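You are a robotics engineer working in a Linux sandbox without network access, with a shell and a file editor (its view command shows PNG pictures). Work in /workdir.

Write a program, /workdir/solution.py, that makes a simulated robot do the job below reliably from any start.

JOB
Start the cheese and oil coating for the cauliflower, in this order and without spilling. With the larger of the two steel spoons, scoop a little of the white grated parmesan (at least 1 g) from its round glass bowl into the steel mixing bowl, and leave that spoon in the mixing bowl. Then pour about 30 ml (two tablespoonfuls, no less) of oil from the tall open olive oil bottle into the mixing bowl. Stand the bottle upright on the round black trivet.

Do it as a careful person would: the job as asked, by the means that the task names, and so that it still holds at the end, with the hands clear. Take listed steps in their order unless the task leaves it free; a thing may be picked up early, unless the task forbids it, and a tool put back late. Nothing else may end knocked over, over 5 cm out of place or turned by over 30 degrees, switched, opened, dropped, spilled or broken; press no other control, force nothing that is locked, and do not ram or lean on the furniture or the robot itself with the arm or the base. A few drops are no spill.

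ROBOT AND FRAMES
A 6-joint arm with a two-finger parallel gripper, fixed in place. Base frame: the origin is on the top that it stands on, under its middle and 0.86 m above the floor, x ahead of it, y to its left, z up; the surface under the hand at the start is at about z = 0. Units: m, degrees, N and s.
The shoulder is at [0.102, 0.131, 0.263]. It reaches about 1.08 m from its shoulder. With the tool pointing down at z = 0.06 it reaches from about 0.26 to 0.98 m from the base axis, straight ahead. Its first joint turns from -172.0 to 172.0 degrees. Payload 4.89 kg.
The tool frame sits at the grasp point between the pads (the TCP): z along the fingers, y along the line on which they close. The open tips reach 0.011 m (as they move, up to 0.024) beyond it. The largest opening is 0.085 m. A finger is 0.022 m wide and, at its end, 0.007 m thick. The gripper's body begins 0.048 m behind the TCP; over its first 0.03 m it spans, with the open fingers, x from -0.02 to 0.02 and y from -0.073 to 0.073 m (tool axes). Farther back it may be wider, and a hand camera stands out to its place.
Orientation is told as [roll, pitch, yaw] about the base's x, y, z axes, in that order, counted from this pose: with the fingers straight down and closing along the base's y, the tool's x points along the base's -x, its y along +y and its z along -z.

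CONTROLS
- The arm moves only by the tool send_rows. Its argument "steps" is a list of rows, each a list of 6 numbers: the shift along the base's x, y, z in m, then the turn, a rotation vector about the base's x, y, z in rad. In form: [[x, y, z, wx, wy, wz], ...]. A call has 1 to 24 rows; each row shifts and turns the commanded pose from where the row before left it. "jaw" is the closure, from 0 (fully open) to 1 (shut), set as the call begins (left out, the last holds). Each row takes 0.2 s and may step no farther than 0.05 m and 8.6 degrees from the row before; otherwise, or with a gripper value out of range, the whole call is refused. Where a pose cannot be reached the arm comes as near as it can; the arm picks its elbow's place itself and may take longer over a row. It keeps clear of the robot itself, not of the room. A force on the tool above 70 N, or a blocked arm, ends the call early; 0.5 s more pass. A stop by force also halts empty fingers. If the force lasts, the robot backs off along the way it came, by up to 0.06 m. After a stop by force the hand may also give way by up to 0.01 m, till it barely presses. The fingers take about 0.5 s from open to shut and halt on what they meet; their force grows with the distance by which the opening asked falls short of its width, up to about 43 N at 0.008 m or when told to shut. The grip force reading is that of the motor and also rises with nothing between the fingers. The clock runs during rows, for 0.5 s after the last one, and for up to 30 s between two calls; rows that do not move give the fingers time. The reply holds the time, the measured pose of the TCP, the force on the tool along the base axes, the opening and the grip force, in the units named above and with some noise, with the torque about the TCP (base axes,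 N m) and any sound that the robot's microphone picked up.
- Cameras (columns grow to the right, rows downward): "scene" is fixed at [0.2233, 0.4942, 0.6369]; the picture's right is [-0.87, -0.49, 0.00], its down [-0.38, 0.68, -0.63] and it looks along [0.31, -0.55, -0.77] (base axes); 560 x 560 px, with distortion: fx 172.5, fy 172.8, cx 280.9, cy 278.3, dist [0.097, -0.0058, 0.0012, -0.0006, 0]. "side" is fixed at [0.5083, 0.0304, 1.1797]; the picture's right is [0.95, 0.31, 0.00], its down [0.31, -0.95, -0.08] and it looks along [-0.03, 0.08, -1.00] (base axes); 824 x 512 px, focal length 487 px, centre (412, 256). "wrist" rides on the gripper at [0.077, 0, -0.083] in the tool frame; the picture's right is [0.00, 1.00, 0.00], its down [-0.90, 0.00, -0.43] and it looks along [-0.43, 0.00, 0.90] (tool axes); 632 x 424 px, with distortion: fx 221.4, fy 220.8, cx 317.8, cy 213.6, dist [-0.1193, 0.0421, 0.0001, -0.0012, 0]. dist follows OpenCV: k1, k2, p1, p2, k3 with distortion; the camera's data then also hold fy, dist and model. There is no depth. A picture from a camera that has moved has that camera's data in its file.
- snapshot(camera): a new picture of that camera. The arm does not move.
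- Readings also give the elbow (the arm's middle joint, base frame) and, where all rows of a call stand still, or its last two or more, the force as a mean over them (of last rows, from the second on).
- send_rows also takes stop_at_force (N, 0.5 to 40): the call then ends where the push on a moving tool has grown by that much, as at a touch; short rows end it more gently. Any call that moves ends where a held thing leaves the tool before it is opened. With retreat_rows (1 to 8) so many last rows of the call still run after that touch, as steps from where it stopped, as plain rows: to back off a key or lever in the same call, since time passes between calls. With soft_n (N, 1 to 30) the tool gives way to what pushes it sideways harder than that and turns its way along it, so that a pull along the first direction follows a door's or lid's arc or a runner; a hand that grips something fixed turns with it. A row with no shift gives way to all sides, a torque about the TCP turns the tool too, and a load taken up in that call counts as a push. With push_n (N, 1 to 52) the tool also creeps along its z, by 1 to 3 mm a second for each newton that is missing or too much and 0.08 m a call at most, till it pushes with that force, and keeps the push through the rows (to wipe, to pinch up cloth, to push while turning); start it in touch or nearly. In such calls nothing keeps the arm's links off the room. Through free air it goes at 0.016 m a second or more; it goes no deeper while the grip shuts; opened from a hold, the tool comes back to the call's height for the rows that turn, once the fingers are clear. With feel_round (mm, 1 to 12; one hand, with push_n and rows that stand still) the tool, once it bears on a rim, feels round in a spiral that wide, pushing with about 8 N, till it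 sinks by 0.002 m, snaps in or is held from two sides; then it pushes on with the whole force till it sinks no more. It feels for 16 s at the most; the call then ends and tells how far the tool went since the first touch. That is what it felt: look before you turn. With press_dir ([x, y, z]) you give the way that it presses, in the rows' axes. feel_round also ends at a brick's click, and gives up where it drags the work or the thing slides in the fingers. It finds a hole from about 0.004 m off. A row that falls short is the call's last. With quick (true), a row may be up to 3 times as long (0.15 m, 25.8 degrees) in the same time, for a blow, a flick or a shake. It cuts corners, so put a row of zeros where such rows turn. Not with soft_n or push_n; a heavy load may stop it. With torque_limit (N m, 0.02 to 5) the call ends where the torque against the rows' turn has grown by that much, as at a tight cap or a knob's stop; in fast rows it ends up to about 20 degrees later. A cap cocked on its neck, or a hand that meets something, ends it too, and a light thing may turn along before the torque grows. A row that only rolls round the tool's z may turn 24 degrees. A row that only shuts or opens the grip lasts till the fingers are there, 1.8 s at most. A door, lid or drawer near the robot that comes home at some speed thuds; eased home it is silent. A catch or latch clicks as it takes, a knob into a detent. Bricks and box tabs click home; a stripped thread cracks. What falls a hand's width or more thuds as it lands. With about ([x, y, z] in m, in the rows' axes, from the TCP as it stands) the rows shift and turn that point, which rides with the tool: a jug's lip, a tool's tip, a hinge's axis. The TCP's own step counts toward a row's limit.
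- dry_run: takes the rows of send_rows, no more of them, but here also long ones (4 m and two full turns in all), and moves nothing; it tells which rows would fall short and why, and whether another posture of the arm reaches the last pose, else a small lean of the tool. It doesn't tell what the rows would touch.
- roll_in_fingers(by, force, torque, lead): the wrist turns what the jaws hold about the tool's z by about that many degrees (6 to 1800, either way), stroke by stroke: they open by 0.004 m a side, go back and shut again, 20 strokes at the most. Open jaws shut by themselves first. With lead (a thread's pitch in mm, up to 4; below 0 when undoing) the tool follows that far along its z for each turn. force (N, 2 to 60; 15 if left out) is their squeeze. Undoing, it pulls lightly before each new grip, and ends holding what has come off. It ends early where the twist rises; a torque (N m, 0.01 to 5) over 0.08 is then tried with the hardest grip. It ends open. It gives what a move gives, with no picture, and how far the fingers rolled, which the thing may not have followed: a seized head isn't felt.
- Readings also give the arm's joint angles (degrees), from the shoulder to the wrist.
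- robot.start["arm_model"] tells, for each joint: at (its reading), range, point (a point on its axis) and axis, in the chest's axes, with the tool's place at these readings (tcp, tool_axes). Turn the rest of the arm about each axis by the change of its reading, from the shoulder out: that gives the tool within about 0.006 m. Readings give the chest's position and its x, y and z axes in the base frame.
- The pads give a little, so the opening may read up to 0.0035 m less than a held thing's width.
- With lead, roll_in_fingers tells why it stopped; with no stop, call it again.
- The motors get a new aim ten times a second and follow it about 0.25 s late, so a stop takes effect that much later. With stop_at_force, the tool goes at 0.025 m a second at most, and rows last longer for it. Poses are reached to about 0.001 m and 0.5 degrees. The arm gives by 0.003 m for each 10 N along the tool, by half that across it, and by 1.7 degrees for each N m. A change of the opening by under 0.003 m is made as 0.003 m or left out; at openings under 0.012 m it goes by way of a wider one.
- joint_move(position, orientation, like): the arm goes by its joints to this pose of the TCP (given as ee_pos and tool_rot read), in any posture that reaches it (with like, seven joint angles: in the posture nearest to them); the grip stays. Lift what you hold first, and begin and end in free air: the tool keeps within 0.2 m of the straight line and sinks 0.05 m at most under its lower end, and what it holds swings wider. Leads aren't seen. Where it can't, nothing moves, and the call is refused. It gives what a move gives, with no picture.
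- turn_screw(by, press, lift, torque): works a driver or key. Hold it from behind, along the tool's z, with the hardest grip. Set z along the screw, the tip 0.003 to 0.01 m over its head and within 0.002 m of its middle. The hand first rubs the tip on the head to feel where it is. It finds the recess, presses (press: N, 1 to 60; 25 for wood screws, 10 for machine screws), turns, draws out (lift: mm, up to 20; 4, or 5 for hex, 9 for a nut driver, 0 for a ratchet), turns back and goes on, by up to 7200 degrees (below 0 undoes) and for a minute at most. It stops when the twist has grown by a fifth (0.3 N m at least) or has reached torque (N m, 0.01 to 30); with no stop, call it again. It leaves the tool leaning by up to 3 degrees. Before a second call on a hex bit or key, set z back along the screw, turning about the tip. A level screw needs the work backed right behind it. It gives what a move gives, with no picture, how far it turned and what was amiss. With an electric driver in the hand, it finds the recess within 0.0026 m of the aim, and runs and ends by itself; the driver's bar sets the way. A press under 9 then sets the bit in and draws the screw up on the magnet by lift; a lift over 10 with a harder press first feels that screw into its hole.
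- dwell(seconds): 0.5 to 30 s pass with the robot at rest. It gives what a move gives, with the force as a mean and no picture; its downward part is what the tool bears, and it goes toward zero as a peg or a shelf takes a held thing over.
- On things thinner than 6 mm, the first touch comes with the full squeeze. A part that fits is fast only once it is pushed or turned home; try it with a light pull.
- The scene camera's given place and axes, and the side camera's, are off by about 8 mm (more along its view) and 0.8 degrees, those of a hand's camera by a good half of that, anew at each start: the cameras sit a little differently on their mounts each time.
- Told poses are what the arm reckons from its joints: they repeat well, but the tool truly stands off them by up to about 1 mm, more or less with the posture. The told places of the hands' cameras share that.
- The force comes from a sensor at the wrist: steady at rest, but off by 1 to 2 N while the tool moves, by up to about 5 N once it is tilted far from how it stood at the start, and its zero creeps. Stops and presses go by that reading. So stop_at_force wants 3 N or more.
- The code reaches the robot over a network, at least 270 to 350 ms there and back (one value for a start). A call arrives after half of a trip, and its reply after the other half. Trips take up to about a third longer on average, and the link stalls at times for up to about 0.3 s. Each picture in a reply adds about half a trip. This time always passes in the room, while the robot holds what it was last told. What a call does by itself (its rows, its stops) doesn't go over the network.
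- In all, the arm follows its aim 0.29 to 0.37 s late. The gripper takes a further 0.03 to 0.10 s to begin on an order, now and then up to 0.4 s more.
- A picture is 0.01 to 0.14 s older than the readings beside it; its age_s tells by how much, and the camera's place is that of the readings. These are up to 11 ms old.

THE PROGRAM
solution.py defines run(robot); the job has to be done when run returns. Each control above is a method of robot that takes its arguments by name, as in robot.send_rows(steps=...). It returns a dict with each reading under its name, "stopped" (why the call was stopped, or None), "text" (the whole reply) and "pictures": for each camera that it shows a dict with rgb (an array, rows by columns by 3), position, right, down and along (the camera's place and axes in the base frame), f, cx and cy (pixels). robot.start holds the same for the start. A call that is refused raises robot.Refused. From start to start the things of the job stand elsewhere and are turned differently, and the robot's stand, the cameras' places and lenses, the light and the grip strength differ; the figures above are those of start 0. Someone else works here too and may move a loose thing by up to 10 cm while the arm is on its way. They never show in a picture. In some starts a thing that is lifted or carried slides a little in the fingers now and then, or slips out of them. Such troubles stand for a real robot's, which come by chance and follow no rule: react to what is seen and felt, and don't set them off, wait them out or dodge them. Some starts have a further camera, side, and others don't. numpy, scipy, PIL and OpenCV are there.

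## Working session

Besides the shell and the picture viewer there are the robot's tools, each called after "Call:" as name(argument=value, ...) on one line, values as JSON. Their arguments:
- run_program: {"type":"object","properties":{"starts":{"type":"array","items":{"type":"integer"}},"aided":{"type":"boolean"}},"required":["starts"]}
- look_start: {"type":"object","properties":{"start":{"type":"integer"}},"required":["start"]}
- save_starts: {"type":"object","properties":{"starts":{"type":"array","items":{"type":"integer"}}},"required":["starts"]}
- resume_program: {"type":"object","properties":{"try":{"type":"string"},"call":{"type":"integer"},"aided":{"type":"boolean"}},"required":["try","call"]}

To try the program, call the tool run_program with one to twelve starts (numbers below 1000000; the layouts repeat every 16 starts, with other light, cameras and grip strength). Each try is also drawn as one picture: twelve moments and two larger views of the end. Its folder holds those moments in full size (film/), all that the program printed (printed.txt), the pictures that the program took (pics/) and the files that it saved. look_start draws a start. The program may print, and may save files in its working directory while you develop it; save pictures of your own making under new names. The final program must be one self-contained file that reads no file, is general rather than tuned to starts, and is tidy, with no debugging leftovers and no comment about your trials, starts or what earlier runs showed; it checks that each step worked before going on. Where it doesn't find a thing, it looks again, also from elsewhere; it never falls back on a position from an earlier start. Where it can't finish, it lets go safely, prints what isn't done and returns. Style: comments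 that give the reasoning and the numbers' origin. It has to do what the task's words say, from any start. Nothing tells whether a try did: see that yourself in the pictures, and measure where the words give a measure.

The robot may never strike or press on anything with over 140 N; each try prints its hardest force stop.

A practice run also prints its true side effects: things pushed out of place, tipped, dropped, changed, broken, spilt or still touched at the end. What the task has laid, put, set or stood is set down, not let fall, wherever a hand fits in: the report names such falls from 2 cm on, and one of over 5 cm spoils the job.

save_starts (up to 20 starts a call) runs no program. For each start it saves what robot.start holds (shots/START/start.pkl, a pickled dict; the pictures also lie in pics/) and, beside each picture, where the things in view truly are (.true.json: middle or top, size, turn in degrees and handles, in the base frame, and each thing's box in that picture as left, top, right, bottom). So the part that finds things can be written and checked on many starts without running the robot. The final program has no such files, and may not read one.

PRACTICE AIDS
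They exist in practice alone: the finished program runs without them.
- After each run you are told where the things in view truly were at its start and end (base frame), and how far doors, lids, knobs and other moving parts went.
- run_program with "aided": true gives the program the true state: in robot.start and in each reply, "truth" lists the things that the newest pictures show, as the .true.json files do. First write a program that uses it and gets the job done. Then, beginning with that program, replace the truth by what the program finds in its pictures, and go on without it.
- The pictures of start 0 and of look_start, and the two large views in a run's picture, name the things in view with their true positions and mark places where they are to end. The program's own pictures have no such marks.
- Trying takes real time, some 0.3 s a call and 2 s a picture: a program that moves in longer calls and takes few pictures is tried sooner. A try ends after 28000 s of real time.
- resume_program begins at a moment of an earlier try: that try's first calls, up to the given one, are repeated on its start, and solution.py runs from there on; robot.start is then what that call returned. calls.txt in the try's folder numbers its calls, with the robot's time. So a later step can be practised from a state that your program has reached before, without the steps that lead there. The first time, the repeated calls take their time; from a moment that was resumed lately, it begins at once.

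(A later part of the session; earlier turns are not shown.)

```bash
cd /workdir/dev; sed -n 1,330p p2_vis.py
```

```text
# ---------------------------------------------------------------- pictures

def blur(image, sigma):
    return cv2.GaussianBlur(image, (0, 0), sigma)


def box(xs, ys, zs):
    return np.array([[x, y, z] for x in xs for y in ys for z in zs], float)


def hand_parts(opening):
    """Convex parts of the hand that show in its camera, as corner points in the tool frame."""
    parts = [box((-0.02, 0.033), (-0.036, 0.036), (-0.07, -0.058))]
    for side in (-1, 1):
        pad = side * (opening / 2 + np.array([-0.001, 0.009]))
        parts.append(box((-0.012, 0.012), pad, (-0.03, TIP_REACH - 1.7 * opening ** 2)))
        parts.append(np.vstack([box((-0.019, 0.019), pad + side * np.array([-0.002, 0.014]), (-0.03,)),
                                box((-0.019, 0.019), (side * 0.01, side * 0.07), (-0.07,))]))
    return parts


class View:
    """One picture of the hand camera. Its place is the told one, corrected by the shared mount."""

    def __init__(self, picture, mount, tool, blocking, softness=0.7):
        self.rgb = picture['rgb'].astype(np.float32)
        self.grey = np.log(self.rgb.mean(2) + 10)         # in logs, contrast does not depend on the light
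        axes = np.column_stack([picture['right'], picture['down'], picture['along']])
        self.told = pose(picture['position'], Rotation.from_matrix(axes).as_matrix())
        self.focal = np.array([picture['f'], picture.get('fy', picture['f'])])
        self.middle = np.array([picture['cx'], picture['cy']])
        self.lens = picture.get('dist', np.zeros(5))
        self.mount, self.tool = mount, tool
        self.slopes = cv2.merge([cv2.Sobel(blur(self.grey, softness), cv2.CV_32F, *order, scale=softness / 5.6)
                                 for order in ((1, 0), (0, 1))])
        self.free = self.free_of([apply(tool, part) for part in blocking])

    @property
    def camera(self):
        return self.told @ self.mount

    def pixels(self, points):
        """Column and row of base-frame points, by OpenCV's lens model."""
        camera = self.camera
        seen = (points - camera[:3, 3]) @ camera[:3, :3]
        depth = np.maximum(seen[..., 2], 0.2 * np.abs(seen[..., :2]).max(-1) + 1e-6)   # behind means far outside
        x, y = seen[..., 0] / depth, seen[..., 1] / depth
        r2 = np.minimum(x * x + y * y, 5.0)               # the picture's corners lie at about 3
        k1, k2, p1, p2, k3 = self.lens
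        gain = 1 + r2 * (k1 + r2 * (k2 + r2 * k3))
        bent = [x * gain + 2 * p1 * x * y + p2 * (r2 + 2 * x * x), y * gain + p1 * (r2 + 2 * y * y) + 2 * p2 * x * y]
        return (np.stack(bent, -1) * self.focal + self.middle).astype(np.float32)

    def free_of(self, parts):
        """A picture that is 1 where none of these convex parts is in the way."""
        blocked = np.zeros(self.grey.shape, np.uint8)
        for corners in parts:
            edges = corners[:, None, None] + np.linspace(0, 1, 5)[:, None] * (corners[None] - corners[:, None])[:, :, None]
            cv2.fillConvexPoly(blocked, cv2.convexHull(self.pixels(edges).reshape(-1, 2).astype(np.int32)), 1)
        blocked[[0, -1]] = blocked[:, [0, -1]] = 1
        return 1 - cv2.dilate(blocked, np.ones((7, 7))).astype(np.float32)


def read(image, pixels):
    """The image's values at an array of pixel places; 0 outside."""
    rows = pixels.reshape(-1, pixels.shape[-2], 2)
    parts = [cv2.remap(image, rows[at:at + 30000], None, cv2.INTER_LINEAR) for at in range(0, len(rows), 30000)]
    return np.concatenate(parts).reshape(pixels.shape[:-1] + image.shape[2:])


def level_grid(centre, half, step):
    """Points of a level square round the centre; columns run along x and rows along y."""
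    ticks = np.arange(-round(half / step), round(half / step) + 1) * step
    return centre + ticks[None, :, None] * X + ticks[:, None, None] * Y


def table_ties(views, centre):
    """Patches of the table's grain that two views share, as (view, view, ray, ray) in camera axes."""
    step, patch, slack = 0.0015, 16, 10                   # 5 cm patches may be 15 mm apart
    grid = level_grid(flat(centre), 0.75, step)
    maps = []
    for view in views:
        pixels, eye = view.pixels(grid), view.camera[:3, 3]
        grain = read(view.grey, pixels)
        usable = (read(view.free, pixels) > 0.99) & (np.linalg.norm(grid - flat(eye), axis=2) < 1.3 * eye[2])
        maps.append((np.tanh((blur(grain, 1.2) - blur(grain, 6)) / 0.05),
                     cv2.erode(usable.astype(np.uint8), np.ones((49, 49)), borderValue=0)))
    ties, wide = [], patch + slack
    for i, j in combinations(range(len(views)), 2):
        (first, usable), (second, usable_too) = maps[i], maps[j]
        for row, column in 24 * np.argwhere((usable & usable_too)[::24, ::24]):
            if min(row, column) < wide or max(row, column) >= len(grid) - wide:
                continue
            match = cv2.matchTemplate(second[row - wide:row + wide + 1, column - wide:column + wide + 1],
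                                      first[row - patch:row + patch + 1, column - patch:column + patch + 1],
                                      cv2.TM_CCOEFF_NORMED)
            _, best, _, (u, v) = cv2.minMaxLoc(match)
            if best < 0.5 or not (0 < u < 2 * slack and 0 < v < 2 * slack):
                continue
            m = match[v - 1:v + 2, u - 1:u + 2]
            twist = (m[0, 0] + m[2, 2] - m[0, 2] - m[2, 0]) / 4
            curve = np.array([[m[1, 0] + m[1, 2] - 2 * best, twist], [twist, m[0, 1] + m[2, 1] - 2 * best]])
            if np.linalg.eigvalsh(curve)[1] > -0.02:      # a mere line fixes one direction only
                continue
            offset = [u - slack, v - slack] - np.linalg.solve(curve, [m[1, 2] - m[1, 0], m[2, 1] - m[0, 1]]) / 2
            point = grid[row, column]
            ties.append((i, j, apply(np.linalg.inv(views[i].camera), point),
                         apply(np.linalg.inv(views[j].camera), point + flat(offset * step))))
    return ties


def calibrate(views, mount):
    """Set the mount's error (some 5 mm and half a degree) so that the views agree on the table top.

    Returns the number of patches that then agree within a millimetre.
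    """
    told = np.array([view.told for view in views])
    error, agreeing = np.zeros(6), 0
    for _ in range(2):
        ties = table_ties(views, told[:, :3, 3].mean(0))
        if len(ties) < 30:
            break
        first, second, first_ray, second_ray = map(np.array, zip(*ties))

        def misses(error):
            cameras = told @ pose(error[:3], Rotation.from_rotvec(error[3:]).as_matrix())
            spots = []
            for which, rays in ((first, first_ray), (second, second_ray)):
                eye, ray = cameras[which, :3, 3], np.einsum('nij,nj->ni', cameras[which, :3, :3], rays)
                spots.append(eye[:, :2] - ray[:, :2] * eye[:, 2:] / ray[:, 2:])
            # The last terms keep the error near its stated size where the views leave it open.
            return np.concatenate([1000 * (spots[0] - spots[1]).ravel(), error / 0.01])

        for scale in (3, 1, 0.5):                         # mm; things on the table and the floor are outliers
            error = least_squares(misses, error, loss='cauchy', f_scale=scale, x_scale=0.01).x
        mount[:] = pose(error[:3], Rotation.from_rotvec(error[3:]).as_matrix())
        agreeing = np.sum(np.linalg.norm(misses(error)[:-6].reshape(-1, 2), axis=1) < 1)
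    return agreeing


# ---------------------------------------------------------------- the things' shapes

def strokes(points, length):
    """A polyline cut into even strokes of about that length: an array [stroke, end, xyz]."""
    way = np.concatenate([[0], np.cumsum(np.linalg.norm(np.diff(points, axis=0), axis=1))])
    marks = np.linspace(0, way[-1], max(2, round(way[-1] / length) + 1))
    points = np.column_stack([np.interp(marks, way, column) for column in points.T])
    return np.stack([points[:-1], points[1:]], 1)


def ring(radius, height):
    return strokes(radius * heading(np.linspace(0, 360, 91)) + height * UP, radius / 10)


# All sizes are measured in close pictures of the things. Each thing's origin is on the table under its middle.
BOWL_RADIUS, BOWL_HEIGHT = 0.080, 0.078
GLASS_RADIUS, GLASS_HEIGHT, HEAP_RADIUS, HEAP_HEIGHT = 0.053, 0.044, 0.038, 0.022
TRIVET_RADIUS, TRIVET_HEIGHT = 0.090, 0.018
CAULIFLOWER_RADIUS, CAULIFLOWER_HEIGHT = 0.085, 0.11
RIMS = {'mixing bowl': ring(BOWL_RADIUS, BOWL_HEIGHT),
        'parmesan': np.vstack([ring(GLASS_RADIUS - 0.001, GLASS_HEIGHT), ring(HEAP_RADIUS, HEAP_HEIGHT)]),
        'trivet': ring(TRIVET_RADIUS - 0.001, TRIVET_HEIGHT - 0.002)}

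# The large spoon as it lies, handle to tip: place along it, half width, height of the edge.
# The teaspoon is a quarter shorter, so this outline does not fit it.
SPOON_EDGE = np.array([[-95.5, 0, 2], [-94, 3.4, 2], [-91, 5.7, 2], [-85, 6, 2], [-65, 5.7, 3], [-45, 4.9, 6], [-20, 3.6, 11],
                       [0, 2.6, 14], [18, 2.1, 16], [30, 2.9, 16], [33, 4.9, 15], [36, 8.9, 15], [40, 13, 15],
                       [45, 16.2, 14], [50, 18.1, 14], [56, 19.4, 14], [62, 19.8, 14], [68, 19.5, 14], [74, 18.3, 14],
                       [80, 16.2, 14], [85, 13.4, 14], [90, 9.4, 14], [93, 6.2, 14], [94.5, 3.4, 14], [94.7, 0, 14]]) / 1000
SPOON = strokes(np.vstack([SPOON_EDGE, SPOON_EDGE[-2::-1] * [1, -1, 1]]), 0.004)
SPOON_HANDLE, SPOON_BOWL = SPOON[SPOON[:, 0, 0] < 0.03], SPOON[SPOON[:, 0, 0] >= 0.03]
SPOON_FRONT = strokes(np.vstack([SPOON_EDGE[8:], SPOON_EDGE[-2:7:-1] * [1, -1, 1]]), 0.002)    # what shows of it when held
SPOON_TIP = SPOON_EDGE[-1]
# How it rests with its handle on a bowl's rim: the tip's m past the middle and over the table, and the pitch.
LEANING = {'mixing bowl': (0.02, 0.008, 43), 'parmesan': (0.015, 0.018, 22)}
# No edges are expected 13 mm beside the spoon or in line with it; ribs and long edges fail that.
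ROUND_SPOON = np.vstack([strokes(SPOON_EDGE[3:-4] * [1, side, 1] + side * 0.013 * Y, 0.008) for side in (-1, 1)]
                        + [strokes(np.array([[0.105, side, 0], [0.135, side, 0]]) * [end, 0.004, 1], 0.008)
                           for side in (-1, 1) for end in (-1, 1)])

# The bottle, foot to mouth: height, half width across the flats, radius of the corners.
BOTTLE_SHAPE = np.array([[4, 29.7, 11], [186, 29.7, 11], [194, 29.4, 11], [202, 27.6, 11], [212, 21.9, 12],
                         [222, 16.6, 15], [230, 13.4, 13.4], [286, 13.4, 13.4]]) / 1000
BOTTLE_HEIGHT, BOTTLE_WALL, MOUTH_RADIUS, LABEL_TOP = 0.288, 0.0023, 0.0105, 0.167


def on_spoon(along):
    """The point of the spoon's midline at that place."""
    return np.array([along, 0, np.interp(along, SPOON_EDGE[:, 0], SPOON_EDGE[:, 2])])


def spoon_at(centre, azimuth, ahead, height, pitch):
    """The spoon's pose with its tip that far ahead of the centre and that high, pitched tip down."""
    axes = turn(UP, azimuth) @ turn(Y, pitch)
    return pose(flat(centre) + ahead * heading(azimuth) + height * UP - axes @ SPOON_TIP, axes)


def bottle_section(height, normal):
    """The point of the bottle's rounded square at a height where its wall faces that way (radians)."""
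    half, corner = (np.interp(height, BOTTLE_SHAPE[:, 0], BOTTLE_SHAPE[:, k]) for k in (1, 2))
    return np.stack(np.broadcast_arrays(*[(half - corner) * np.sign(part) + corner * part
                                          for part in (np.cos(normal), np.sin(normal))], height), -1)


def bottle_hollow(height, across):
    """How far the bottle's inside reaches to either side of a point in its middle plane."""
    half, corner = (np.interp(height, BOTTLE_SHAPE[:, 0], BOTTLE_SHAPE[:, k]) - BOTTLE_WALL for k in (1, 2))
    into_corner = np.maximum(np.abs(across) - half + corner, 0)
    return (half - corner + np.sqrt(np.maximum(corner ** 2 - into_corner ** 2, 0))) * (np.abs(across) < half)


def bottle_outline(view, poses):
    """The bottle's two side contours as this view sees them, for each pose."""
    heights = np.concatenate([np.arange(4, 180, 11), np.arange(180, 236, 3), np.arange(236, 287, 8)]) / 1000
    eye = np.einsum('nji,nj->ni', poses[:, :3, :3], view.camera[:3, 3] - poses[:, :3, 3])[:, None]
    bearing, distance = np.arctan2(eye[..., 1], eye[..., 0]), np.hypot(eye[..., 0], eye[..., 1])
    sides = []
    for side in (-1, 1):
        normal = bearing + side * np.pi / 2 + 0 * heights
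        for _ in range(3):                    # the contour lies where the wall's tangent plane meets the eye
            facing = np.stack([np.cos(normal), np.sin(normal), 0 * normal], -1)
            low, high = ((bottle_section(heights + by, normal) * facing).sum(-1) for by in (-0.003, 0.003))
            reach = (low + high) / 2 + (high - low) / 0.006 * (eye[..., 2] - heights)
            normal = bearing + side * np.arccos(np.clip(reach / distance, -1, 1))
        contour = bottle_section(heights, normal)
        sides.append(np.stack([contour[:, :-1], contour[:, 1:]], 2))
    return np.einsum('nij,nsej->nsei', poses[:, :3, :3], np.concatenate(sides, 1)) + poses[:, None, None, :3, 3]


# What each thing blocks of the picture when it is held (convex parts), and balls that wrap it.
HIDES = {'spoon': [box((-0.095, 0.035), (-0.007, 0.007), (0, 0.016)), SPOON_BOWL[::3, 0] * [1.05, 1.15, 1.3]],
         'bottle': [bottle_section(np.array(heights)[:, None], np.radians(np.arange(15, 360, 30))).reshape(-1, 3)
                    for heights in ((0.0, 0.19, 0.202, 0.228), (0.228, BOTTLE_HEIGHT))]}
WRAPS = {'spoon': np.array([[*on_spoon(along), 0.012 if along < 0.04 else 0.02]
                            for along in (-0.088, -0.06, -0.035, -0.01, 0.02, 0.05, 0.078)]),
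         'bottle': np.array([[0, 0, height, radius] for height, radius in (
             (0.025, 0.04), (0.07, 0.04), (0.11, 0.04), (0.15, 0.04), (0.19, 0.036), (0.225, 0.022), (0.255, 0.017),
             (0.28, 0.017))])}


# ---------------------------------------------------------------- matching shapes to pictures

FAINT = 0.03                                  # slope of the log brightness per pixel that wood grain reaches


def edge_match(view, outline):
    """For each stroke, how well an edge of the picture runs along it (-1 to 1), and whether it is seen."""
    ends = view.pixels(outline)
    middle, along = ends.mean(-2), ends[..., 1, :] - ends[..., 0, :]
    along /= np.linalg.norm(along, axis=-1, keepdims=True) + 1e-6
    slope = read(view.slopes, middle)
    across = slope[..., 0] * along[..., 1] - slope[..., 1] * along[..., 0]
    lengthwise = (slope * along).sum(-1)
    return (np.abs(across) - np.abs(lengthwise)) / (np.hypot(across, lengthwise) + 2 * FAINT), read(view.free, middle)


def outline_score(views, outline, enough=0.6):
    """Mean edge match of outlines [..., stroke, end, xyz], which may be given as a function of the view.

    It is cut where less than enough of an outline shows, for a mostly hidden one proves little.
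    """
    total = seen = 0
    for view in views:
        match, free = edge_match(view, outline(view) if callable(outline) else outline)
        total, seen = total + (match * free).mean(-1), seen + free.mean(-1)
    return total / np.maximum(seen, enough)


def moves(rows, pivot=(0, 0, 0)):
    """Poses for rows of x, y, z, azimuth, pitch and roll; the turns are about the pivot."""
    T = np.tile(np.eye(4), (len(rows), 1, 1))
    T[:, :3, :3] = Rotation.from_euler('ZYX', rows[:, 3:], degrees=True).as_matrix()
    T[:, :3, 3] = rows[:, :3] + pivot - T[:, :3, :3] @ pivot
    return T


def all_moves(x=0, y=0, z=0, azimuth=0, pitch=0, pivot=(0, 0, 0)):
    """The moves for every combination of these values."""
    return moves(np.stack(np.meshgrid(x, y, z, azimuth, pitch, 0), -1).reshape(-1, 6), pivot)


def placed(poses, outline):
    return np.einsum('nij,sej->nsei', poses[:, :3, :3], outline) + poses[:, None, None, :3, 3]


def fit(score, start, slack, pivot=(0, 0, 0), rounds=9):
    """The pose near start with the best score, and that score. The score takes many poses at once.

    Slack gives the likely shifts (m) and turns about the pivot (degrees) in the thing's own axes.
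    Each round tries a cloud of poses and shrinks it, so that near false peaks are passed over.
    """
    random = np.random.default_rng(0)
    best, spread = np.zeros(6), np.array(slack, float)
    for _ in range(rounds):
        rows = best + spread * np.vstack([np.zeros(6), random.normal(size=(40 * np.count_nonzero(slack), 6))])
        poses = start @ moves(rows, pivot)
        scores = score(poses)
        best, spread = rows[np.argmax(scores)], 0.68 * spread
    return poses[np.argmax(scores)], scores.max()


def fit_best(score, poses, slack, pivot=(0, 0, 0), rounds=9):
    """The best fit that starts from one of the five most promising poses."""
    return best_of(fit(score, T, slack, pivot, rounds) for T in poses[np.argsort(-score(poses))[:5]])


def ranked(hits):
    """Tuples that end in a score, best first; equal ones keep their order."""
    return sorted(hits, key=lambda hit: -hit[-1])


def best_of(hits):
    return ranked(hits)[0]


def from_above(views, grid, measure):
    """Mean over the views of measure(view, pixels) on a level grid. Near, steep views count most."""
    total = weight = 0
    for view in views:
        pixels, offset = view.pixels(grid), view.camera[:3, 3] - grid
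        sharpness = offset[..., 2] / (offset * offset).sum(-1)        # pixels per metre, but for a factor
        steep = np.hypot(offset[..., 0], offset[..., 1]) < 2 * offset[..., 2]
        share = read(view.free, pixels) * steep * sharpness ** 2
        total, weight = total + share * measure(view, pixels), weight + share
    return total / np.maximum(weight, 1e-6)


def edge_direction(view, pixels):
```

```bash
cd /workdir/dev; sed -n 330,640p p2_vis.py
```

```text
def edge_direction(view, pixels):
    """Edges as complex numbers with twice their angle, so that dark-to-light equals light-to-dark."""
    down, right = np.gradient(blur(read(view.grey, pixels), 0.8))
    slope = right + 1j * down
    return slope ** 2 / (np.abs(slope) ** 2 + FAINT ** 2)


def whiteness(view, pixels):
    """1 for white food, 0 for what is less than half as bright in its weakest colour."""
    white = max(np.percentile(view.rgb.min(2), 99.5), 170)
    return np.clip((read(view.rgb, pixels).min(-1) / white - 0.5) / 0.3, 0, 1)


def stands_out(view, pixels, step):
    """1 where the picture differs from the median colour round it: on small things, not along big edges."""
    colour = (45 * np.log(read(view.rgb, pixels) + 10)).astype(np.uint8)
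    usual = cv2.medianBlur(colour, 2 * round(0.035 / step) + 1)
    return np.tanh(np.abs(colour - usual.astype(np.float32)).max(-1) / 45 / 0.2)


def gather(image, points, step, weights=1.0):
    """Weighted mean of a level grid's image over these points, with their origin at each cell."""
    cells = np.round(points[:, 1::-1] / step).astype(int)
    half = np.abs(cells).max()
    kernel = np.zeros((2 * half + 1,) * 2, np.float32)
    np.add.at(kernel, tuple(cells.T + half), weights / len(cells))
    return cv2.filter2D(image.astype(np.float32), -1, kernel, borderType=cv2.BORDER_CONSTANT)


def band(inner, outer):
    points = level_grid(np.zeros(3), outer, 0.001).reshape(-1, 3)
    radii = np.linalg.norm(points, axis=1)
    return points[(radii >= inner) & (radii <= outer)]


def outline_map(edges, outline, step):
    """How well the edge directions fit the outline with its origin at each cell."""
    along = outline[:, 1] - outline[:, 0]
    expected = -np.exp(2j * np.arctan2(along[:, 1], along[:, 0]))
    return sum(gather(part(edges), outline.mean(1), step, part(expected)) for part in (np.real, np.imag))


def peaks(scores, count, spacing):
    """Row and column of the highest cells that lie at least spacing cells apart."""
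    scores = scores.astype(np.float32)
    for _ in range(count):
        column, row = cv2.minMaxLoc(scores)[3]
        yield row, column
        cv2.circle(scores, (column, row), int(spacing), -1e9, -1)


def search_grid(centre, half, height, margin):
    step = float(np.clip(half / 100, 0.0015, 0.0025))     # about a pixel, in close and in far views
    return level_grid(flat(centre) + height * UP, half + margin, step), step


def standing(point, azimuth=0.0):
    return pose(flat(point), turn(UP, azimuth))


# ---------------------------------------------------------------- finding the things
# Each finder searches a square round a centre and returns the thing's pose and a score.

def fit_rim(views, name, near, enough=0.6):
    return fit(lambda poses: outline_score(views, placed(poses, RIMS[name]), enough), standing(near),
               [0.002, 0.002, 0, 0, 0, 0], rounds=6)


def find_bowl(views, centre, half):
    grid, step = search_grid(centre, half, BOWL_HEIGHT, BOWL_RADIUS)
    scores = outline_map(from_above(views, grid, edge_direction), RIMS['mixing bowl'], step)
    return best_of(fit_rim(views, 'mixing bowl', grid[cell]) for cell in peaks(scores, 3, 0.03 / step))


def find_trivet(views, centre, half):
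    """A ring whose inside is filled with parallel ribs."""
    grid, step = search_grid(centre, half, TRIVET_HEIGHT - 0.002, TRIVET_RADIUS)
    edges = from_above(views, grid, edge_direction)
    ribs = np.hypot(*(gather(part(edges), band(0, 0.07), step) for part in (np.real, np.imag)))
    cell = next(peaks(outline_map(edges, RIMS['trivet'], step) + np.minimum(ribs, 0.4), 1, 1))
    T, score = fit_rim(views, 'trivet', grid[cell])
    return T, score * min(1, ribs[cell] / 0.2)


def find_parmesan(views, centre, half):
    """A round white heap inside a glass rim. Salt, butter and timer are smaller or lack the rim."""
    grid, step = search_grid(centre, half, HEAP_HEIGHT, GLASS_RADIUS)
    white = from_above(views, grid, whiteness)
    heap = gather(white, band(0.6 * HEAP_RADIUS, 0.9 * HEAP_RADIUS), step) - gather(white, band(0.044, 0.055), step)
    fits = [(fit_rim(views, 'parmesan', grid[cell]), heap[cell]) for cell in peaks(heap, 4, 0.04 / step)]
    return best_of((T, score * share) for (T, score), share in fits)


def find_cauliflower(views, centre, half):
    grid, step = search_grid(centre, half, 0.6 * CAULIFLOWER_HEIGHT, CAULIFLOWER_RADIUS)
    white = from_above(views, grid, whiteness)
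    scores = gather(white, band(0, 0.065), step) - gather(white, band(0.085, 0.11), step)
    cell = next(peaks(scores, 1, 1))
    return standing(grid[cell]), scores[cell]


def spoon_score(views, poses):
    """The worse of handle and bowl counts most, for many things have a long edge or a round one."""
    handle, bowl, around = (outline_score(views, placed(poses, part)) for part in (SPOON_HANDLE, SPOON_BOWL, ROUND_SPOON))
    return (handle + bowl + np.minimum(handle, bowl)) / 3 - np.maximum(around, 0)


def lying_spoons(views, centre, half):
    """Where the large spoon may lie flat: poses and scores, best first."""
    grid, step = search_grid(centre, half, 0.009, SPOON_TIP[0])
    marks = from_above(views, grid, lambda view, pixels: stands_out(view, pixels, step))
    points = band(0, 0.12)
    outside = np.hypot(np.maximum(np.abs(points[:, 1]) - np.interp(points[:, 0], *SPOON_EDGE.T[:2]), 0),
                       np.maximum(np.abs(points[:, 0]) - SPOON_TIP[0], 0))
    parts = [points[(outside == 0) & part] for part in (points[:, 0] < 0.03, points[:, 1] > 0.008, points[:, 1] < -0.008)]
    parts.append(points[(outside > 0.007) & (outside < 0.02)])
    best, azimuths = np.full(marks.shape, -1.0), np.zeros(marks.shape)
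    for azimuth in range(0, 360, 4):
        handle, left, right, around = (gather(marks, part @ turn(UP, azimuth).T, step) for part in parts)
        scores = np.sqrt(np.abs(handle * np.minimum(left, right))) - 1.5 * around
        azimuths[scores > best] = azimuth
        best = np.maximum(best, scores)
    best[np.linalg.norm(grid, axis=2) > 1.05] = -1        # fingers that point down reach no farther
    hits = []
    for cell in peaks(best, 5, 0.03 / step):
        T, score = fit_spoon(views, standing(grid[cell], azimuths[cell]), [0.003, 0.003, 0, 2, 0, 0], rounds=7)
        hits.append((T, score + best[cell]))
    return ranked(hits)


def fit_spoon(views, start, slack, pivot=(0, 0, 0), rounds=9):
    return fit(lambda poses: spoon_score(views, poses), start, slack, pivot, rounds)


def leaning_spoon(views, name, bowl):
    """The spoon as it leans in a bowl, by its handle alone: cheese and reflections hide the rest."""
    def score(poses):
        return outline_score(views, placed(poses, SPOON_HANDLE)) - np.maximum(
            outline_score(views, placed(poses, ROUND_SPOON[ROUND_SPOON[:, 0, 0] < -0.02])), 0)

    poses = all_moves(*bowl[:2], azimuth=np.arange(0, 360, 1.5))[:, None] @ all_moves(y=np.arange(-0.024, 0.025, 0.002))
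    return fit_best(score, poses.reshape(-1, 4, 4) @ spoon_at(np.zeros(3), 0, *LEANING[name]),
                    [0.006, 0.001, 0.002, 1, 3, 0], on_spoon(-0.02), rounds=7)


def spoon_in_space(views, guess, first_view):
    """The spoon's whole pose from two views, for one that has fallen may lie tilted on other things.

    The view that gave the guess left the height open, so poses along its line of sight are tried.
    """
    ray = first_view.camera[:3, 3] - guess[:3, 3]
    tilts = all_moves(pitch=np.arange(-24, 25, 4))
    poses = np.concatenate([shifted(guess, rise * ray / ray[2]) @ tilts for rise in np.arange(-0.012, 0.05, 0.002)])
    free, score = fit_best(lambda poses: spoon_score(views, poses), poses, [0.003, 0.002, 0.002, 1.5, 2, 8])
    lying = fit_spoon(views, standing(guess[:3, 3], azimuth_of(guess[:3, 0])), [0.003, 0.003, 0, 2, 0, 0])
    return best_of([lying, (free, 0.85 * score)])         # three more freedoms always fit a little better


def strayed(poses, last, pads):
    """How far the point between the pads has slid along the thing's x axis since the last pose (m)."""
    return np.abs(np.einsum('ni,ni->n', poses[:, :3, 0], apply(last, pads) - poses[:, :3, 3]) - pads[0])


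def held_spoon(view, taken, last, pads):
    """The spoon's pose in the pads, which let it slide and pitch from how it was taken.

    Its mirror images and the rims under it offer false edges, so a pose near the last one is preferred.
    """
    def score(poses):
        angle = np.degrees(np.arccos(np.clip(poses[:, :3, 0] @ last[:3, 0], -1, 1)))
        return outline_score([view], placed(poses, SPOON_FRONT)) - 5 * strayed(poses, last, pads) - 0.002 * angle

    pitches = all_moves(y=np.arange(-0.002, 0.0021, 0.001), pitch=np.arange(-10, 60, 1.5), pivot=pads)
    poses = taken @ pitches[:, None] @ all_moves(x=np.arange(-0.014, 0.015, 0.002))
    return fit_best(score, poses.reshape(-1, 4, 4), [0.001, 0.0005, 0, 0.3, 0.8, 0], pads, rounds=6)


def heap_on(view, spoon):
    """How much of the spoon's length (m) is heaped from side to side; its highlights are narrower."""
    places = np.arange(0.04, 0.094, 0.001)
    halves = np.minimum(0.75 * np.interp(places, *SPOON_EDGE.T[:2]), 0.013)
    points = np.array([on_spoon(along) + 0.003 * UP + np.linspace(-half, half, 15)[:, None] * Y
                       for along, half in zip(places, halves)])
    return 0.001 * np.sum(whiteness(view, view.pixels(apply(spoon, points))).mean(1) > 0.7)


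def dark_column(view, feet):
    """How much darker the picture is along upright lines over these feet than to both sides of them."""
    aside = np.cross(feet - view.camera[:3, 3], UP)
    aside *= 0.055 / (np.linalg.norm(aside, axis=-1, keepdims=True) + 1e-6)
    darkness = cv2.erode(blur(np.log(view.rgb[..., [0, 2]].mean(2) + 10), 1), np.ones((3, 3)))    # wipes out the print
    total = seen = 0
    for height in np.linspace(0.02, 0.12, 6):
        pixels = [view.pixels(feet + height * UP + side * aside) for side in (-1, 0, 1)]
        left, middle, right = (read(darkness, place) for place in pixels)
        free = np.min([read(view.free, place) for place in pixels], 0)
        total, seen = total + free * np.clip(np.minimum(left, right) - middle, -0.2, 0.6), seen + free
    return total / 6, seen / 6


def bottle_score(views, poses):
    return outline_score(views, lambda view: bottle_outline(view, poses))


def fit_bottle(views, start, slack):
    return fit(lambda poses: bottle_score(views, poses), start, slack)


def find_bottle(views, centre, half):
    """The standing bottle: a dark column of oil in all views, and the contours of its glass."""
    step = 0.008
    grid = level_grid(flat(centre), half, step)
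    dark, seen = np.sum([dark_column(view, grid) for view in views], 0)
    scores = blur(dark / (seen + 0.5), 1)
    fits = [(fit_bottle(views, standing(grid[cell], azimuth), [0.006, 0.006, 0, 10, 0, 0]), scores[cell])
            for cell in peaks(scores, 3, 0.06 / step) for azimuth in (0, 30, 60)]
    return best_of((T, score + darker) for (T, score), darker in fits)


def held_bottle(view, last, pads):
    """The bottle's pose in the pads, between which it can slide down and pitch.

    Coming nearer looks much like pitching, but nothing pushes it that way: a pose without it is preferred.
    """
    def score(poses):
        return bottle_score([view], poses) - 10 * strayed(poses, last, pads)

    slack = [0.001, 0.001, 0.002, 1, 1, 0]
    poses = last @ all_moves(pitch=np.arange(-8, 9), pivot=pads)[:, None] @ all_moves(z=np.arange(-0.1, 0.01, 0.001))
    return best_of([fit(score, last, slack, pads), fit_best(score, poses.reshape(-1, 4, 4), slack, pads)])


def contour_prints(view, poses):
    """For each pose, the run of brightness across each stroke of the bottle's contours, at even contrast."""
    ends = view.pixels(bottle_outline(view, poses))
    middle, across = ends.mean(-2, keepdims=True), np.diff(ends, axis=-2)[..., ::-1] * [-1, 1]
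    across /= np.linalg.norm(across, axis=-1, keepdims=True) + 1e-6
    runs = read(blur(view.grey, 0.8), np.float32(middle + np.arange(-5, 6)[:, None] * across))
    runs -= runs.mean(-1, keepdims=True)
    return read(view.free, middle) * runs / np.sqrt((runs ** 2).sum(-1, keepdims=True) + 0.02)


def track_bottle(view, last, pads, prints):
    """The held bottle's pose by the prints of an earlier picture, and their likeness (1 at best).

    Glass has several edges side by side, among which a fresh fit wanders by a millimetre, or 3 ml.
    """
    def score(poses):
        return (contour_prints(view, poses) * prints).sum((1, 2)) / (prints ** 2).sum()

    return fit_best(score, last @ all_moves(z=np.arange(-0.04, 0.01, 0.001)), [0.0005, 0, 0.0007, 0.5, 0.7, 0], pads)


# Each finder with the score that it must reach: about two thirds of what the true thing gets.
FINDERS = {'mixing bowl': (find_bowl, 0.38), 'parmesan': (find_parmesan, 0.2), 'trivet': (find_trivet, 0.3),
           'bottle': (find_bottle, 0.62)}
# Likewise for a spoon that lies, leans or is held, a near bottle, a rim under the hand and the oil's line.
LIES, LEANS, HELD, STANDS, RIM_SHOWS, OIL_SHOWS = 0.27, 0.34, 0.24, 0.27, 0.25, 0.42


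# ---------------------------------------------------------------- the oil

def oil_surface(view, bottle):
    """How high the oil stands over the foot's middle in the tilted bottle, and how clearly that shows.

    At 70 degrees or more it draws a line on the near wall above the labels, dark below and light above.
    """
    up, heights = bottle[2, :3], np.arange(LABEL_TOP + 0.004, 0.2, 0.001)
    surfaces = heights.mean() * up[2] + np.arange(-0.024, 0.012, 0.00002)
    across = (surfaces[:, None] - up[2] * heights) / up[1]
    near = -bottle_hollow(heights, across)
    wall = np.stack(np.broadcast_arrays(near, across - near * up[0] / up[1], heights), -1)
    # The smoothing is about a pixel wide; the gain makes a step to twice the brightness count nearly 1.
    rise = gaussian_filter1d(read(view.grey, view.pixels(apply(bottle, wall))), 12, axis=0, order=1)
    scores = (np.tanh(60 * rise) * (near < -0.015)).mean(1)
    return surfaces[np.argmax(scores)], scores.max()


class Oil:
    """What the bottle holds and how it runs out, reckoned from its inner shape in small cells."""

    # The head is the ml that stand over the level at which the flow begins. Over a round lip the
    # stream grows with its square; RATE (1 / ml s) is the weir formula's for this mouth and surface.
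    CELL, RATE, HEAD = 0.0005, 0.0019, 75.0

    def __init__(self):
        self.heights, self.across = np.meshgrid(np.arange(0.008, BOTTLE_HEIGHT, self.CELL), np.arange(-0.03, 0.03, self.CELL))
        self.cells = 2e6 * bottle_hollow(self.heights, self.across) * self.CELL ** 2
        self.poured = 0.0
        self.clinging = 45.0                  # ml that surface tension holds over the lip: a film of 3.5 mm

    def volume(self, up, surface):
        """The ml under a surface; up is given in the bottle's axes."""
        return np.sum(self.cells * np.clip((surface - self.heights * up[2] - self.across * up[1]) / self.CELL + 0.5, 0, 1))

    def tilt_for(self, volume, head):
        tilts = np.arange(70, 100)
        kept = np.array([self.volume((0, -sin(tilt), cos(tilt)), BOTTLE_HEIGHT * cos(tilt) - MOUTH_RADIUS * sin(tilt))
                         for tilt in tilts])
        return np.interp(head + self.clinging - volume, -kept, tilts)

    def seconds_for(self, portion):
        return portion / (self.RATE * self.HEAD * (self.HEAD - portion))

    def portion_in(self, seconds):
        return self.HEAD - 1 / (1 / self.HEAD + self.RATE * seconds)

    def mend(self, measured, expected):
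        """Put a measured portion in place of the expected one, and mend most of the error in the head."""
        self.poured += measured - expected
        self.clinging += 0.7 * self.HEAD * (1 - np.sqrt(max(measured, 0) / expected))
```

```bash
cd /workdir/dev; sed -n 1,370p p3_job.py
```

```text
# ---------------------------------------------------------------- moving and looking among the things

SEARCH = 0.13                                 # a thing may have been moved by 0.1 m since it was last seen
WORKSPACE = np.array([0.62, 0.0, 0.0]), 0.85  # middle and half side of a square over what the arm reaches
SIZES = {'mixing bowl': (BOWL_RADIUS, BOWL_HEIGHT), 'parmesan': (GLASS_RADIUS, GLASS_HEIGHT),
         'trivet': (TRIVET_RADIUS, TRIVET_HEIGHT), 'cauliflower': (CAULIFLOWER_RADIUS, CAULIFLOWER_HEIGHT),
         'bottle': (0.04, BOTTLE_HEIGHT), 'spoon': (SPOON_TIP[0], SPOON_TIP[2])}
ROBOT_FOOT = [(0.02, 0.0, 0.19, 0.11), (0.06, 0.0, 0.075, 0.33)]    # its plate and its column
ROOMY = 0.08                                  # a gap beyond this is worth no detour
# The wall and tall things stand 0.3 m or more behind the things of the job, and 0.65 m or more from
# the base. So the arm stays within a fence: 0.22 m round those things, and 0.6 m round the base.
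FENCE_SIDES, FENCE_MARGIN, FENCE_RADIUS = heading(np.arange(0, 360, 15)), 0.22, 0.6
DOWNWARD = [fingers_down(azimuth, lean) for azimuth in range(0, 360, 20) for lean in (-15, 0, 15)]
ATTEMPTS = 8
inverse = np.linalg.inv


def spoon_posts(spoon):
    return [(x, y, radius, z + radius) for x, y, z, radius in carried(spoon, WRAPS['spoon'])]


class Worker:
    """The arm with its camera, what it holds, where each thing was last seen, and what is left to do."""

    def __init__(self, robot):
        self.robot, self.arm = robot, Arm(robot)
        self.mount, self.places, self.overview = np.eye(4), {}, []
        self.fence = np.full(len(FENCE_SIDES), np.inf)
        self.load, self.homes = None, {}                  # the held thing, and where each thing was first taken
        self.grip = self.first_grip = np.eye(4)           # the tool's pose in its frame, now and when it was taken
        self.todo = ['cheese into the bowl', 'spoon left in the bowl', 'oil into the bowl', 'bottle on the trivet']
        self.look()

    def place(self, name):
        return flat(self.places[name][:3, 3])

    def held(self):
        return self.arm.tool @ inverse(self.grip)

    def done(self, step):
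        self.todo = [other for other in self.todo if other != step]

    def blocking(self):
        return hand_parts(self.arm.gap) + [apply(inverse(self.grip), part) for part in HIDES.get(self.load, [])]

    def look(self):
        self.picture = self.robot.snapshot(camera='wrist')['pictures']['wrist']
        self.view = View(self.picture, self.mount, self.arm.tool, self.blocking())
        return self.view

    def view_of_load(self, **options):
        """The last picture again, without the mask over the held thing."""
        return View(self.picture, self.mount, self.view.tool, hand_parts(self.arm.gap), **options)

    def posts(self, without):
        """Upright cylinders round the robot's foot, the spoon and all that stands taller than the clutter."""
        posts = list(ROBOT_FOOT)
        for name in set(self.places) - {self.load, *without}:
            if name == 'spoon':
                posts += spoon_posts(self.places[name])
            elif SIZES[name][1] > CLUTTER:
                posts.append((*self.place(name)[:2], *SIZES[name]))
        return posts

    def swept(self, path):
        """Balls that wrap arm, hand and load along a path; None if the joints cannot follow it."""
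        balls = [hand_balls(self.arm.gap)] + ([carried(inverse(self.grip), WRAPS[self.load])] if self.load else [])
        angles = [joints_for(T, self.arm.posture) for T in path]
        if any(q is None for q in angles) or np.abs(np.diff(angles, axis=0)).max(initial=0) > 90:
            return None
        return np.vstack([np.vstack([links(q)[1], carried(T, np.vstack(balls))]) for T, q in zip(path, angles)])

    def room(self, path, without=(), floor=CLUTTER):
        """The least gap that is kept along a path; -1 if it is out of reach."""
        balls = self.swept(path)
        if balls is None:
            return -1.0
        return min(clearance(balls, self.posts(without), floor), np.min(self.fence - balls[:, :3] @ FENCE_SIDES.T - balls[:, 3:]))

    def route(self, goal, onward=()):
        """The lowest way to the goal that is as roomy as its ends, else the roomiest; None if all are tight.

        Evenly turning joints need not keep a load level, so ways that tip it by 10 degrees more are out.
        The arm must also be able to go on from there through the onward poses.
        """
        start, routes = self.arm.aim, []
        wanted = min(self.room([start]), self.room([goal]), ROOMY) - 0.005
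        for height, inward in ((0, 0), (0.2, 0), (0.28, 0), (0.36, 0), (0.44, 0), (0.3, 0.12), (0.44, 0.12)):
            if height == 0 or inward or height > min(start[2, 3], goal[2, 3]):
                up, over = (shifted(T, max(height - T[2, 3], 0) * UP - inward * flat(T[:3, 3])) for T in (start, goal))
                path = line(start, up)[1:] + swing(up, over, self.arm.posture)[1:] + line(over, goal)[1:]
                tilts = [tilt_of(T @ inverse(self.grip)) for T in path]
                gap = -1 if self.load and max(tilts) > max(tilts[0], tilts[-1]) + 10 else self.room(path)
                if gap > max(min(wanted, 0), -1):
                    routes.append((path, min(gap, max(wanted, 0))))
        return next((path for path, _ in ranked(routes)[:3] if self.arm.reaches([*path, *onward])), None)

    def travel(self, goal):
        path = self.route(goal)
        if path is None:
            raise NoRoom('there is no clear way for the arm')
        self.arm.go(path, speed=0.15 if self.load else 0.22)

    def choose(self, options, path_of, cost=lambda option: 0, **rules):
        """The option whose path has most room, less its cost; 100 degrees of joint travel cost 0.01 m."""
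        merits = []
        for option in options:
            path = path_of(option)
            gap = self.room(path, **rules)
            if gap > -0.01:                   # balls and cylinders are at least that much too big
                travel = np.abs(joints_for(path[0], self.arm.posture) - self.arm.joints).max()
                merits.append((option, min(gap, 0.035) - 1e-4 * travel - cost(option)))
        for option, _ in ranked(merits):
            path = path_of(option)
            if self.route(path[0], path):
                return option
        raise NoRoom('no pose of the arm has room for the next move')

    def survey(self):
        """Sweep the camera over the table from well above the bottle, and find the big things roughly.

        The hand stays within the fence's radius. Its height and lean alternate, for the calibration.
        """
        self.arm.go([shifted(self.arm.aim, (0.45 - self.arm.aim[2, 3]) * UP)])
        for azimuths in (np.linspace(70, -70, 6), np.linspace(-84, 84, 7)):
            self.overview = [self.look()]
            for count, azimuth in enumerate(azimuths):
                radius, height, lean = (0.5, 0.43, 12) if count % 2 else (0.45, 0.48, 0)
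                self.travel(pose(radius * heading(azimuth) + height * UP, fingers_down(azimuth, lean)))
                self.overview.append(self.look())
            calibrate(self.overview, self.mount)
            for name in [name for name in FINDERS if name not in self.places]:
                found, score = FINDERS[name][0](self.overview, *WORKSPACE)
                if score > FINDERS[name][1]:
                    self.places[name] = found
            if len(self.places) == len(FINDERS):
                break
        else:
            raise Trouble('not found: ' + ', '.join(set(FINDERS) - set(self.places)))
        extents = np.array([self.place(name) for name in FINDERS]) @ FENCE_SIDES.T
        self.fence = np.maximum(extents.max(0) + FENCE_MARGIN, FENCE_RADIUS)
        self.mind_cauliflower(self.overview)

    def mind_cauliflower(self, views):
        """It is the one tall thing that lies near enough to the parmesan for the hand to meet it."""
        found, score = find_cauliflower(views, self.place('parmesan'), 0.3)
        if score > 0.6:
            self.places['cauliflower'] = found

    def look_at(self, centre, radius, attitudes, near, tried=(), heights=(0.2, 0.26, 0.32)):
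        """Take a picture from a new pose in which a round patch shows past hand and load.

        Of such poses, sharp views count, and nearness to the pose that the work will start from.
        """
        patch = centre + np.vstack([size * heading(np.arange(0, 360, 24)) for size in (radius / 2, radius, radius + 0.04)])
        ticks = np.linspace(-0.3, 0.3, 11)
        eyes = box(ticks, ticks, heights)
        stands = np.array([pose(centre + eye - axes @ CAMERA, axes) for axes in attitudes for eye in eyes])
        in_tool = np.einsum('nji,nmj->nmi', stands[:, :3, :3], patch - stands[:, None, :3, 3])
        free = self.view.free_of([apply(self.view.tool, part) for part in self.blocking()])
        shown = read(free, self.view.pixels(apply(self.view.tool, in_tool))).mean(1)
        sharpness = np.tile(eyes[:, 2] / (eyes * eyes).sum(1), len(attitudes))      # 5 at best
        aligned = np.einsum('nij,ij->n', stands[:, :3, :3], near[:3, :3])           # 3 when alike, -1 when opposed
        merit = shown + 0.04 * sharpness + 0.03 * aligned - 0.5 * np.linalg.norm(stands[:, :3, 3] - near[:3, 3], axis=1)
        for T in stands[np.argsort(-merit)[:len(stands) // 3]]:
            eye = apply(T, CAMERA)
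            if all(np.linalg.norm(eye - view.told[:3, 3]) > 0.1 for view in tried) and self.room([T]) > 0.025:
                with suppress(NoRoom):
                    self.travel(T)
                    return self.look()
        raise NoRoom('there is no place to look from')

    def locate(self, name, near, attitudes=None):
        """Find a thing again close up, right before it is worked on. One that has moved gets a second look.

        Unless attitudes are given, the hand only turns about the upright, which keeps its load level.
        """
        (finder, least), (radius, height), tried = FINDERS[name], SIZES[name], []
        attitudes = attitudes or [turn(UP, by) @ near[:3, :3] for by in range(-60, 61, 15)]
        for _ in range(5):
            view = self.look_at(self.place(name) + height * UP, radius + 0.03 * len(tried), attitudes, near, tried)
            found, score = finder([view], self.place(name), SEARCH + 0.04 * len(tried))
            if score < least:
                tried.append(view)
                continue
            moved = np.linalg.norm(flat(found[:3, 3]) - self.place(name))
            self.places[name] = found
            if moved < 0.03:
                return
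        raise Trouble(f'the {name} was not found')

    def still_there(self, name):
        """Whether the last picture shows the thing's rim, or an arc of it, where it was. It refines the place."""
        found, score = fit_rim([self.view], name, self.place(name), enough=0.15)
        if score > RIM_SHOWS:
            self.places[name] = found
        return score > RIM_SHOWS

    def take(self, name, grip, least, most):
        """Shut the fingers and check by their opening that the thing is between them."""
        self.arm.grip(0)
        if not least < self.arm.gap < most:
            raise Mishap(f'the fingers shut to {1000 * self.arm.gap:.0f} mm, which is not the {name}')
        self.load, self.grip, self.first_grip, self.arm.holding = name, grip, grip, True
        self.homes.setdefault(name, self.held())

    def let_go(self, opening):
        self.places[self.load], self.load, self.arm.holding = self.held(), None, False
        self.arm.grip(opening)

    def still_holds(self):
        """After a mishap: give the fingers time to shut again, then tell by their opening."""
        self.arm.holding = False
        self.arm.rest(1.0)
        if self.load and self.arm.gap < EMPTY:
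            self.places[self.load], self.load = standing(self.held()[:3, 3], azimuth_of(self.held()[:3, 0])), None
        self.arm.holding = bool(self.load)
        return self.arm.holding


# ---------------------------------------------------------------- the cheese

# The spoon balances about 0.01 m ahead of its middle. The pads take the handle just behind the
# middle, where it is 8 mm wide and arches 10 mm over the table, their tips 1.5 mm over the table.
PADS, SPOON_OPENING = on_spoon(-0.012), 0.024
SPOON_GRIP = pose(flat(PADS) + 0.0023 * UP - TIP_REACH * fingers_down(180, -4)[:, 2], fingers_down(180, -4))
# The tip's paths: m ahead of the bowl's middle, m over the table, and the spoon's pitch in degrees.
# Scooping enters steeply to clear the rim, sweeps just over the glass floor and levels up the far wall.
DIVE = [(0.02, 0.1, 0), (0.0, 0.08, 30), (-0.015, 0.06, 55), (-0.015, 0.035, 55)]
SCOOP = [DIVE[-1], (-0.008, 0.011, 52), (0.006, 0.008, 42), (0.02, 0.01, 32), (0.031, 0.021, 24), (0.036, 0.036, 17),
         (0.036, 0.052, 8), (0.03, 0.066, 0), DIVE[0]]
# Grated cheese clings to a steep spoon, so it is tipped to 80 degrees with the tip under the rim.
# Drawing the tip back keeps the camera, which then hangs low, off the far rim.
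DUMP = [(0.025, 0.125, 0), (0.02, 0.1, 0), (0.015, 0.07, 25), (-0.012, 0.06, 60), (-0.033, 0.064, 80)]
# It is let go with its tip on the floor and its handle as near the rim as the fingers allow.
LEAVE = [DUMP[-1], (0.0, 0.03, 55), (0.008, 0.009, 50)]
SPOONFUL = 0.014


def spoon_path(worker, bowl, azimuth, keys):
    keys = np.array(keys)
    marks = np.linspace(0, len(keys) - 1, 3 * len(keys) - 2)
    rows = np.column_stack([np.interp(marks, np.arange(len(keys)), column) for column in keys.T])
    return [spoon_at(worker.place(bowl), azimuth, *row) @ worker.grip for row in rows]


def over_spoon(spoon):
    """The tool's pose 0.1 m over its grip on a spoon that lies level at that pose's place."""
    return shifted(standing(spoon[:3, 3], azimuth_of(spoon[:3, 0])) @ SPOON_GRIP, 0.1 * UP)


def search_spoon(worker, around):
    """Find the large spoon round a place or further out. Returns the bowl that it leans in, or None.

    It is too thin to be told from other utensils in the survey's far views.
    """
    for spot in [around, around, *(around + 0.25 * heading(np.arange(0, 360, 60)))]:
        worker.places.pop('spoon', None)
        try:
            view = worker.look_at(spot, 0.18, DOWNWARD, pose(spot + 0.25 * UP, worker.arm.aim[:3, :3]), heights=(0.32, 0.38))
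            guesses = [(None, *hit) for hit in lying_spoons([view], spot, 0.25)[:2] if hit[1] > 0.4]
            for bowl in LEANING:
                if np.linalg.norm(worker.place(bowl) - spot) < 0.2:
                    guess, score = leaning_spoon([view], bowl, worker.place(bowl))
                    if score > 0.7 * LEANS:
                        guesses.append((bowl, guess, 2 * score))
            for bowl, guess, _ in ranked(guesses):
                views = []
                for side in (1, -1):          # from both sides of the handle, which gives its height
                    near = shifted(over_spoon(guess), side * 0.08 * flat(guess[:3, 1]))
                    views.append(worker.look_at(guess[:3, 3], SPOON_TIP[0], DOWNWARD, near, views))
                spoon, score = leaning_spoon(views, bowl, worker.place(bowl)) if bowl else spoon_in_space(views, guess, view)
                if score > (LEANS if bowl else LIES):
                    worker.places['spoon'] = spoon
                    return bowl
        except NoRoom:
            continue
    raise Trouble('the large spoon was not found')


def gauge_spoon(worker):
    """Measure in the last picture how the spoon sits in the pads, and return the length of the heap on it.

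    To scoop, its tip must be known to a few millimetres, which it is only while it sits as it was taken.
    """
    view = worker.view_of_load(softness=1.2)  # so near, its edge is broad and mottled
    spoon, score = held_spoon(view, view.tool @ inverse(worker.first_grip), view.tool @ inverse(worker.grip), PADS)
    if score < HELD:
        raise Mishap('the spoon is not seen in the fingers')
    worker.grip, heap = inverse(spoon) @ view.tool, heap_on(view, spoon)
    if 'cheese into the bowl' in worker.todo and heap < 0.7 * SPOONFUL and apart(worker.grip, worker.first_grip)[1] > 8:
        raise Mishap('the spoon has turned in the fingers')
    return heap


def pick_spoon(worker):
    arm, spoon = worker.arm, worker.places['spoon']
    roll = Rotation.from_matrix(spoon[:3, :3]).as_euler('ZYX', degrees=True)[2]
    grip = moves(np.array([[0, 0, 0, 0, 0, -roll]]), PADS)[0] @ SPOON_GRIP        # a roll stays in the pads

    def descent(twist):
        """The last joint has a gap in its range; the closing fingers undo a small twist."""
        grasp = all_moves(azimuth=twist, pivot=apply(spoon, PADS))[0] @ spoon @ grip
        return line(shifted(grasp, 0.085 * UP), grasp)

    twist = worker.choose((0, 6, -6, 12, -12, 18, -18), descent, lambda twist: abs(twist) / 100,
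                          without=['spoon', 'mixing bowl'], floor=-1)
    worker.travel(descent(twist)[0])
    if spoon[2, 3] < 0.01:                    # in a bowl, too little of it shows for this check
        spoon, score = fit_spoon([worker.look()], spoon, [0.001, 0.001, 0, 0.7, 0, 0])
        if score < LIES:
            raise Mishap('the spoon is no longer where it lay')
    path = descent(twist)
    if arm.follow(path[:-1], speed=0.1, stop_at_force=8 if spoon[2, 3] > 0.01 else None):
        arm.follow(path[-1:], speed=0.025, stop_at_force=8)
    worker.take('spoon', grip, EMPTY, 0.014)
    arm.go([shifted(arm.aim, 0.1 * UP)], speed=0.08)
    worker.look()
    gauge_spoon(worker)


def lay_spoon(worker):
    """Lay the spoon where it first lay. The pads swing down round its tip, which levels one that hangs."""
    down, reach = worker.homes['spoon'] @ SPOON_GRIP, SPOON_TIP[0] - PADS[0]
    path = [shifted(down, reach * ((1 - cos(angle)) * worker.homes['spoon'][:3, 0] + sin(angle) * UP) + 0.002 * UP)
            for angle in range(90, -1, -10)]
    worker.travel(shifted(path[0], 0.06 * UP))
    worker.arm.go(path[:1], speed=0.08)
    worker.arm.holding = False
    worker.arm.follow(path, stop_at_force=10)
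    worker.grip = SPOON_GRIP
    worker.let_go(SPOON_OPENING)


def bring_over(worker, bowl, keys, cost):
    """Carry the spoon to the start of a path in a bowl. Returns the path's azimuth and the heap's length."""
    def plan():
        return worker.choose(range(0, 360, 10), lambda azimuth: spoon_path(worker, bowl, azimuth, keys), cost,
                             without=[bowl], floor=-1)

    for _ in range(3):
        worker.locate(bowl, spoon_path(worker, bowl, plan(), keys)[0])
        gauge_spoon(worker)
        if bowl == 'parmesan':
            worker.mind_cauliflower([worker.view])
        azimuth = plan()
        worker.travel(spoon_path(worker, bowl, azimuth, keys)[0])
        worker.look()
        heap = gauge_spoon(worker)
        if worker.still_there(bowl):
            return azimuth, heap
    raise Trouble(f'the {bowl} does not show under the spoon')


def scoop(worker):
    """Scoop till there is a spoonful; each new stroke goes 1.5 mm deeper, and beside the old furrows."""
    furrows = []
    for deeper in (0, 0.0015, 0.003, 0.0045):
        azimuth, _ = bring_over(worker, 'parmesan', DIVE + SCOOP,
                                lambda azimuth: 0.02 * sum(abs(wrap(azimuth - old, 180)) < 45 for old in furrows))
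        furrows.append(azimuth)
        worker.arm.go(spoon_path(worker, 'parmesan', azimuth, DIVE), speed=0.1)
        worker.arm.go([shifted(T, -deeper * UP) for T in spoon_path(worker, 'parmesan', azimuth, SCOOP)], speed=0.04, spin=13)
        worker.look()
        if gauge_spoon(worker) >= SPOONFUL:
            return
    raise Trouble('too little cheese stays on the spoon')
```

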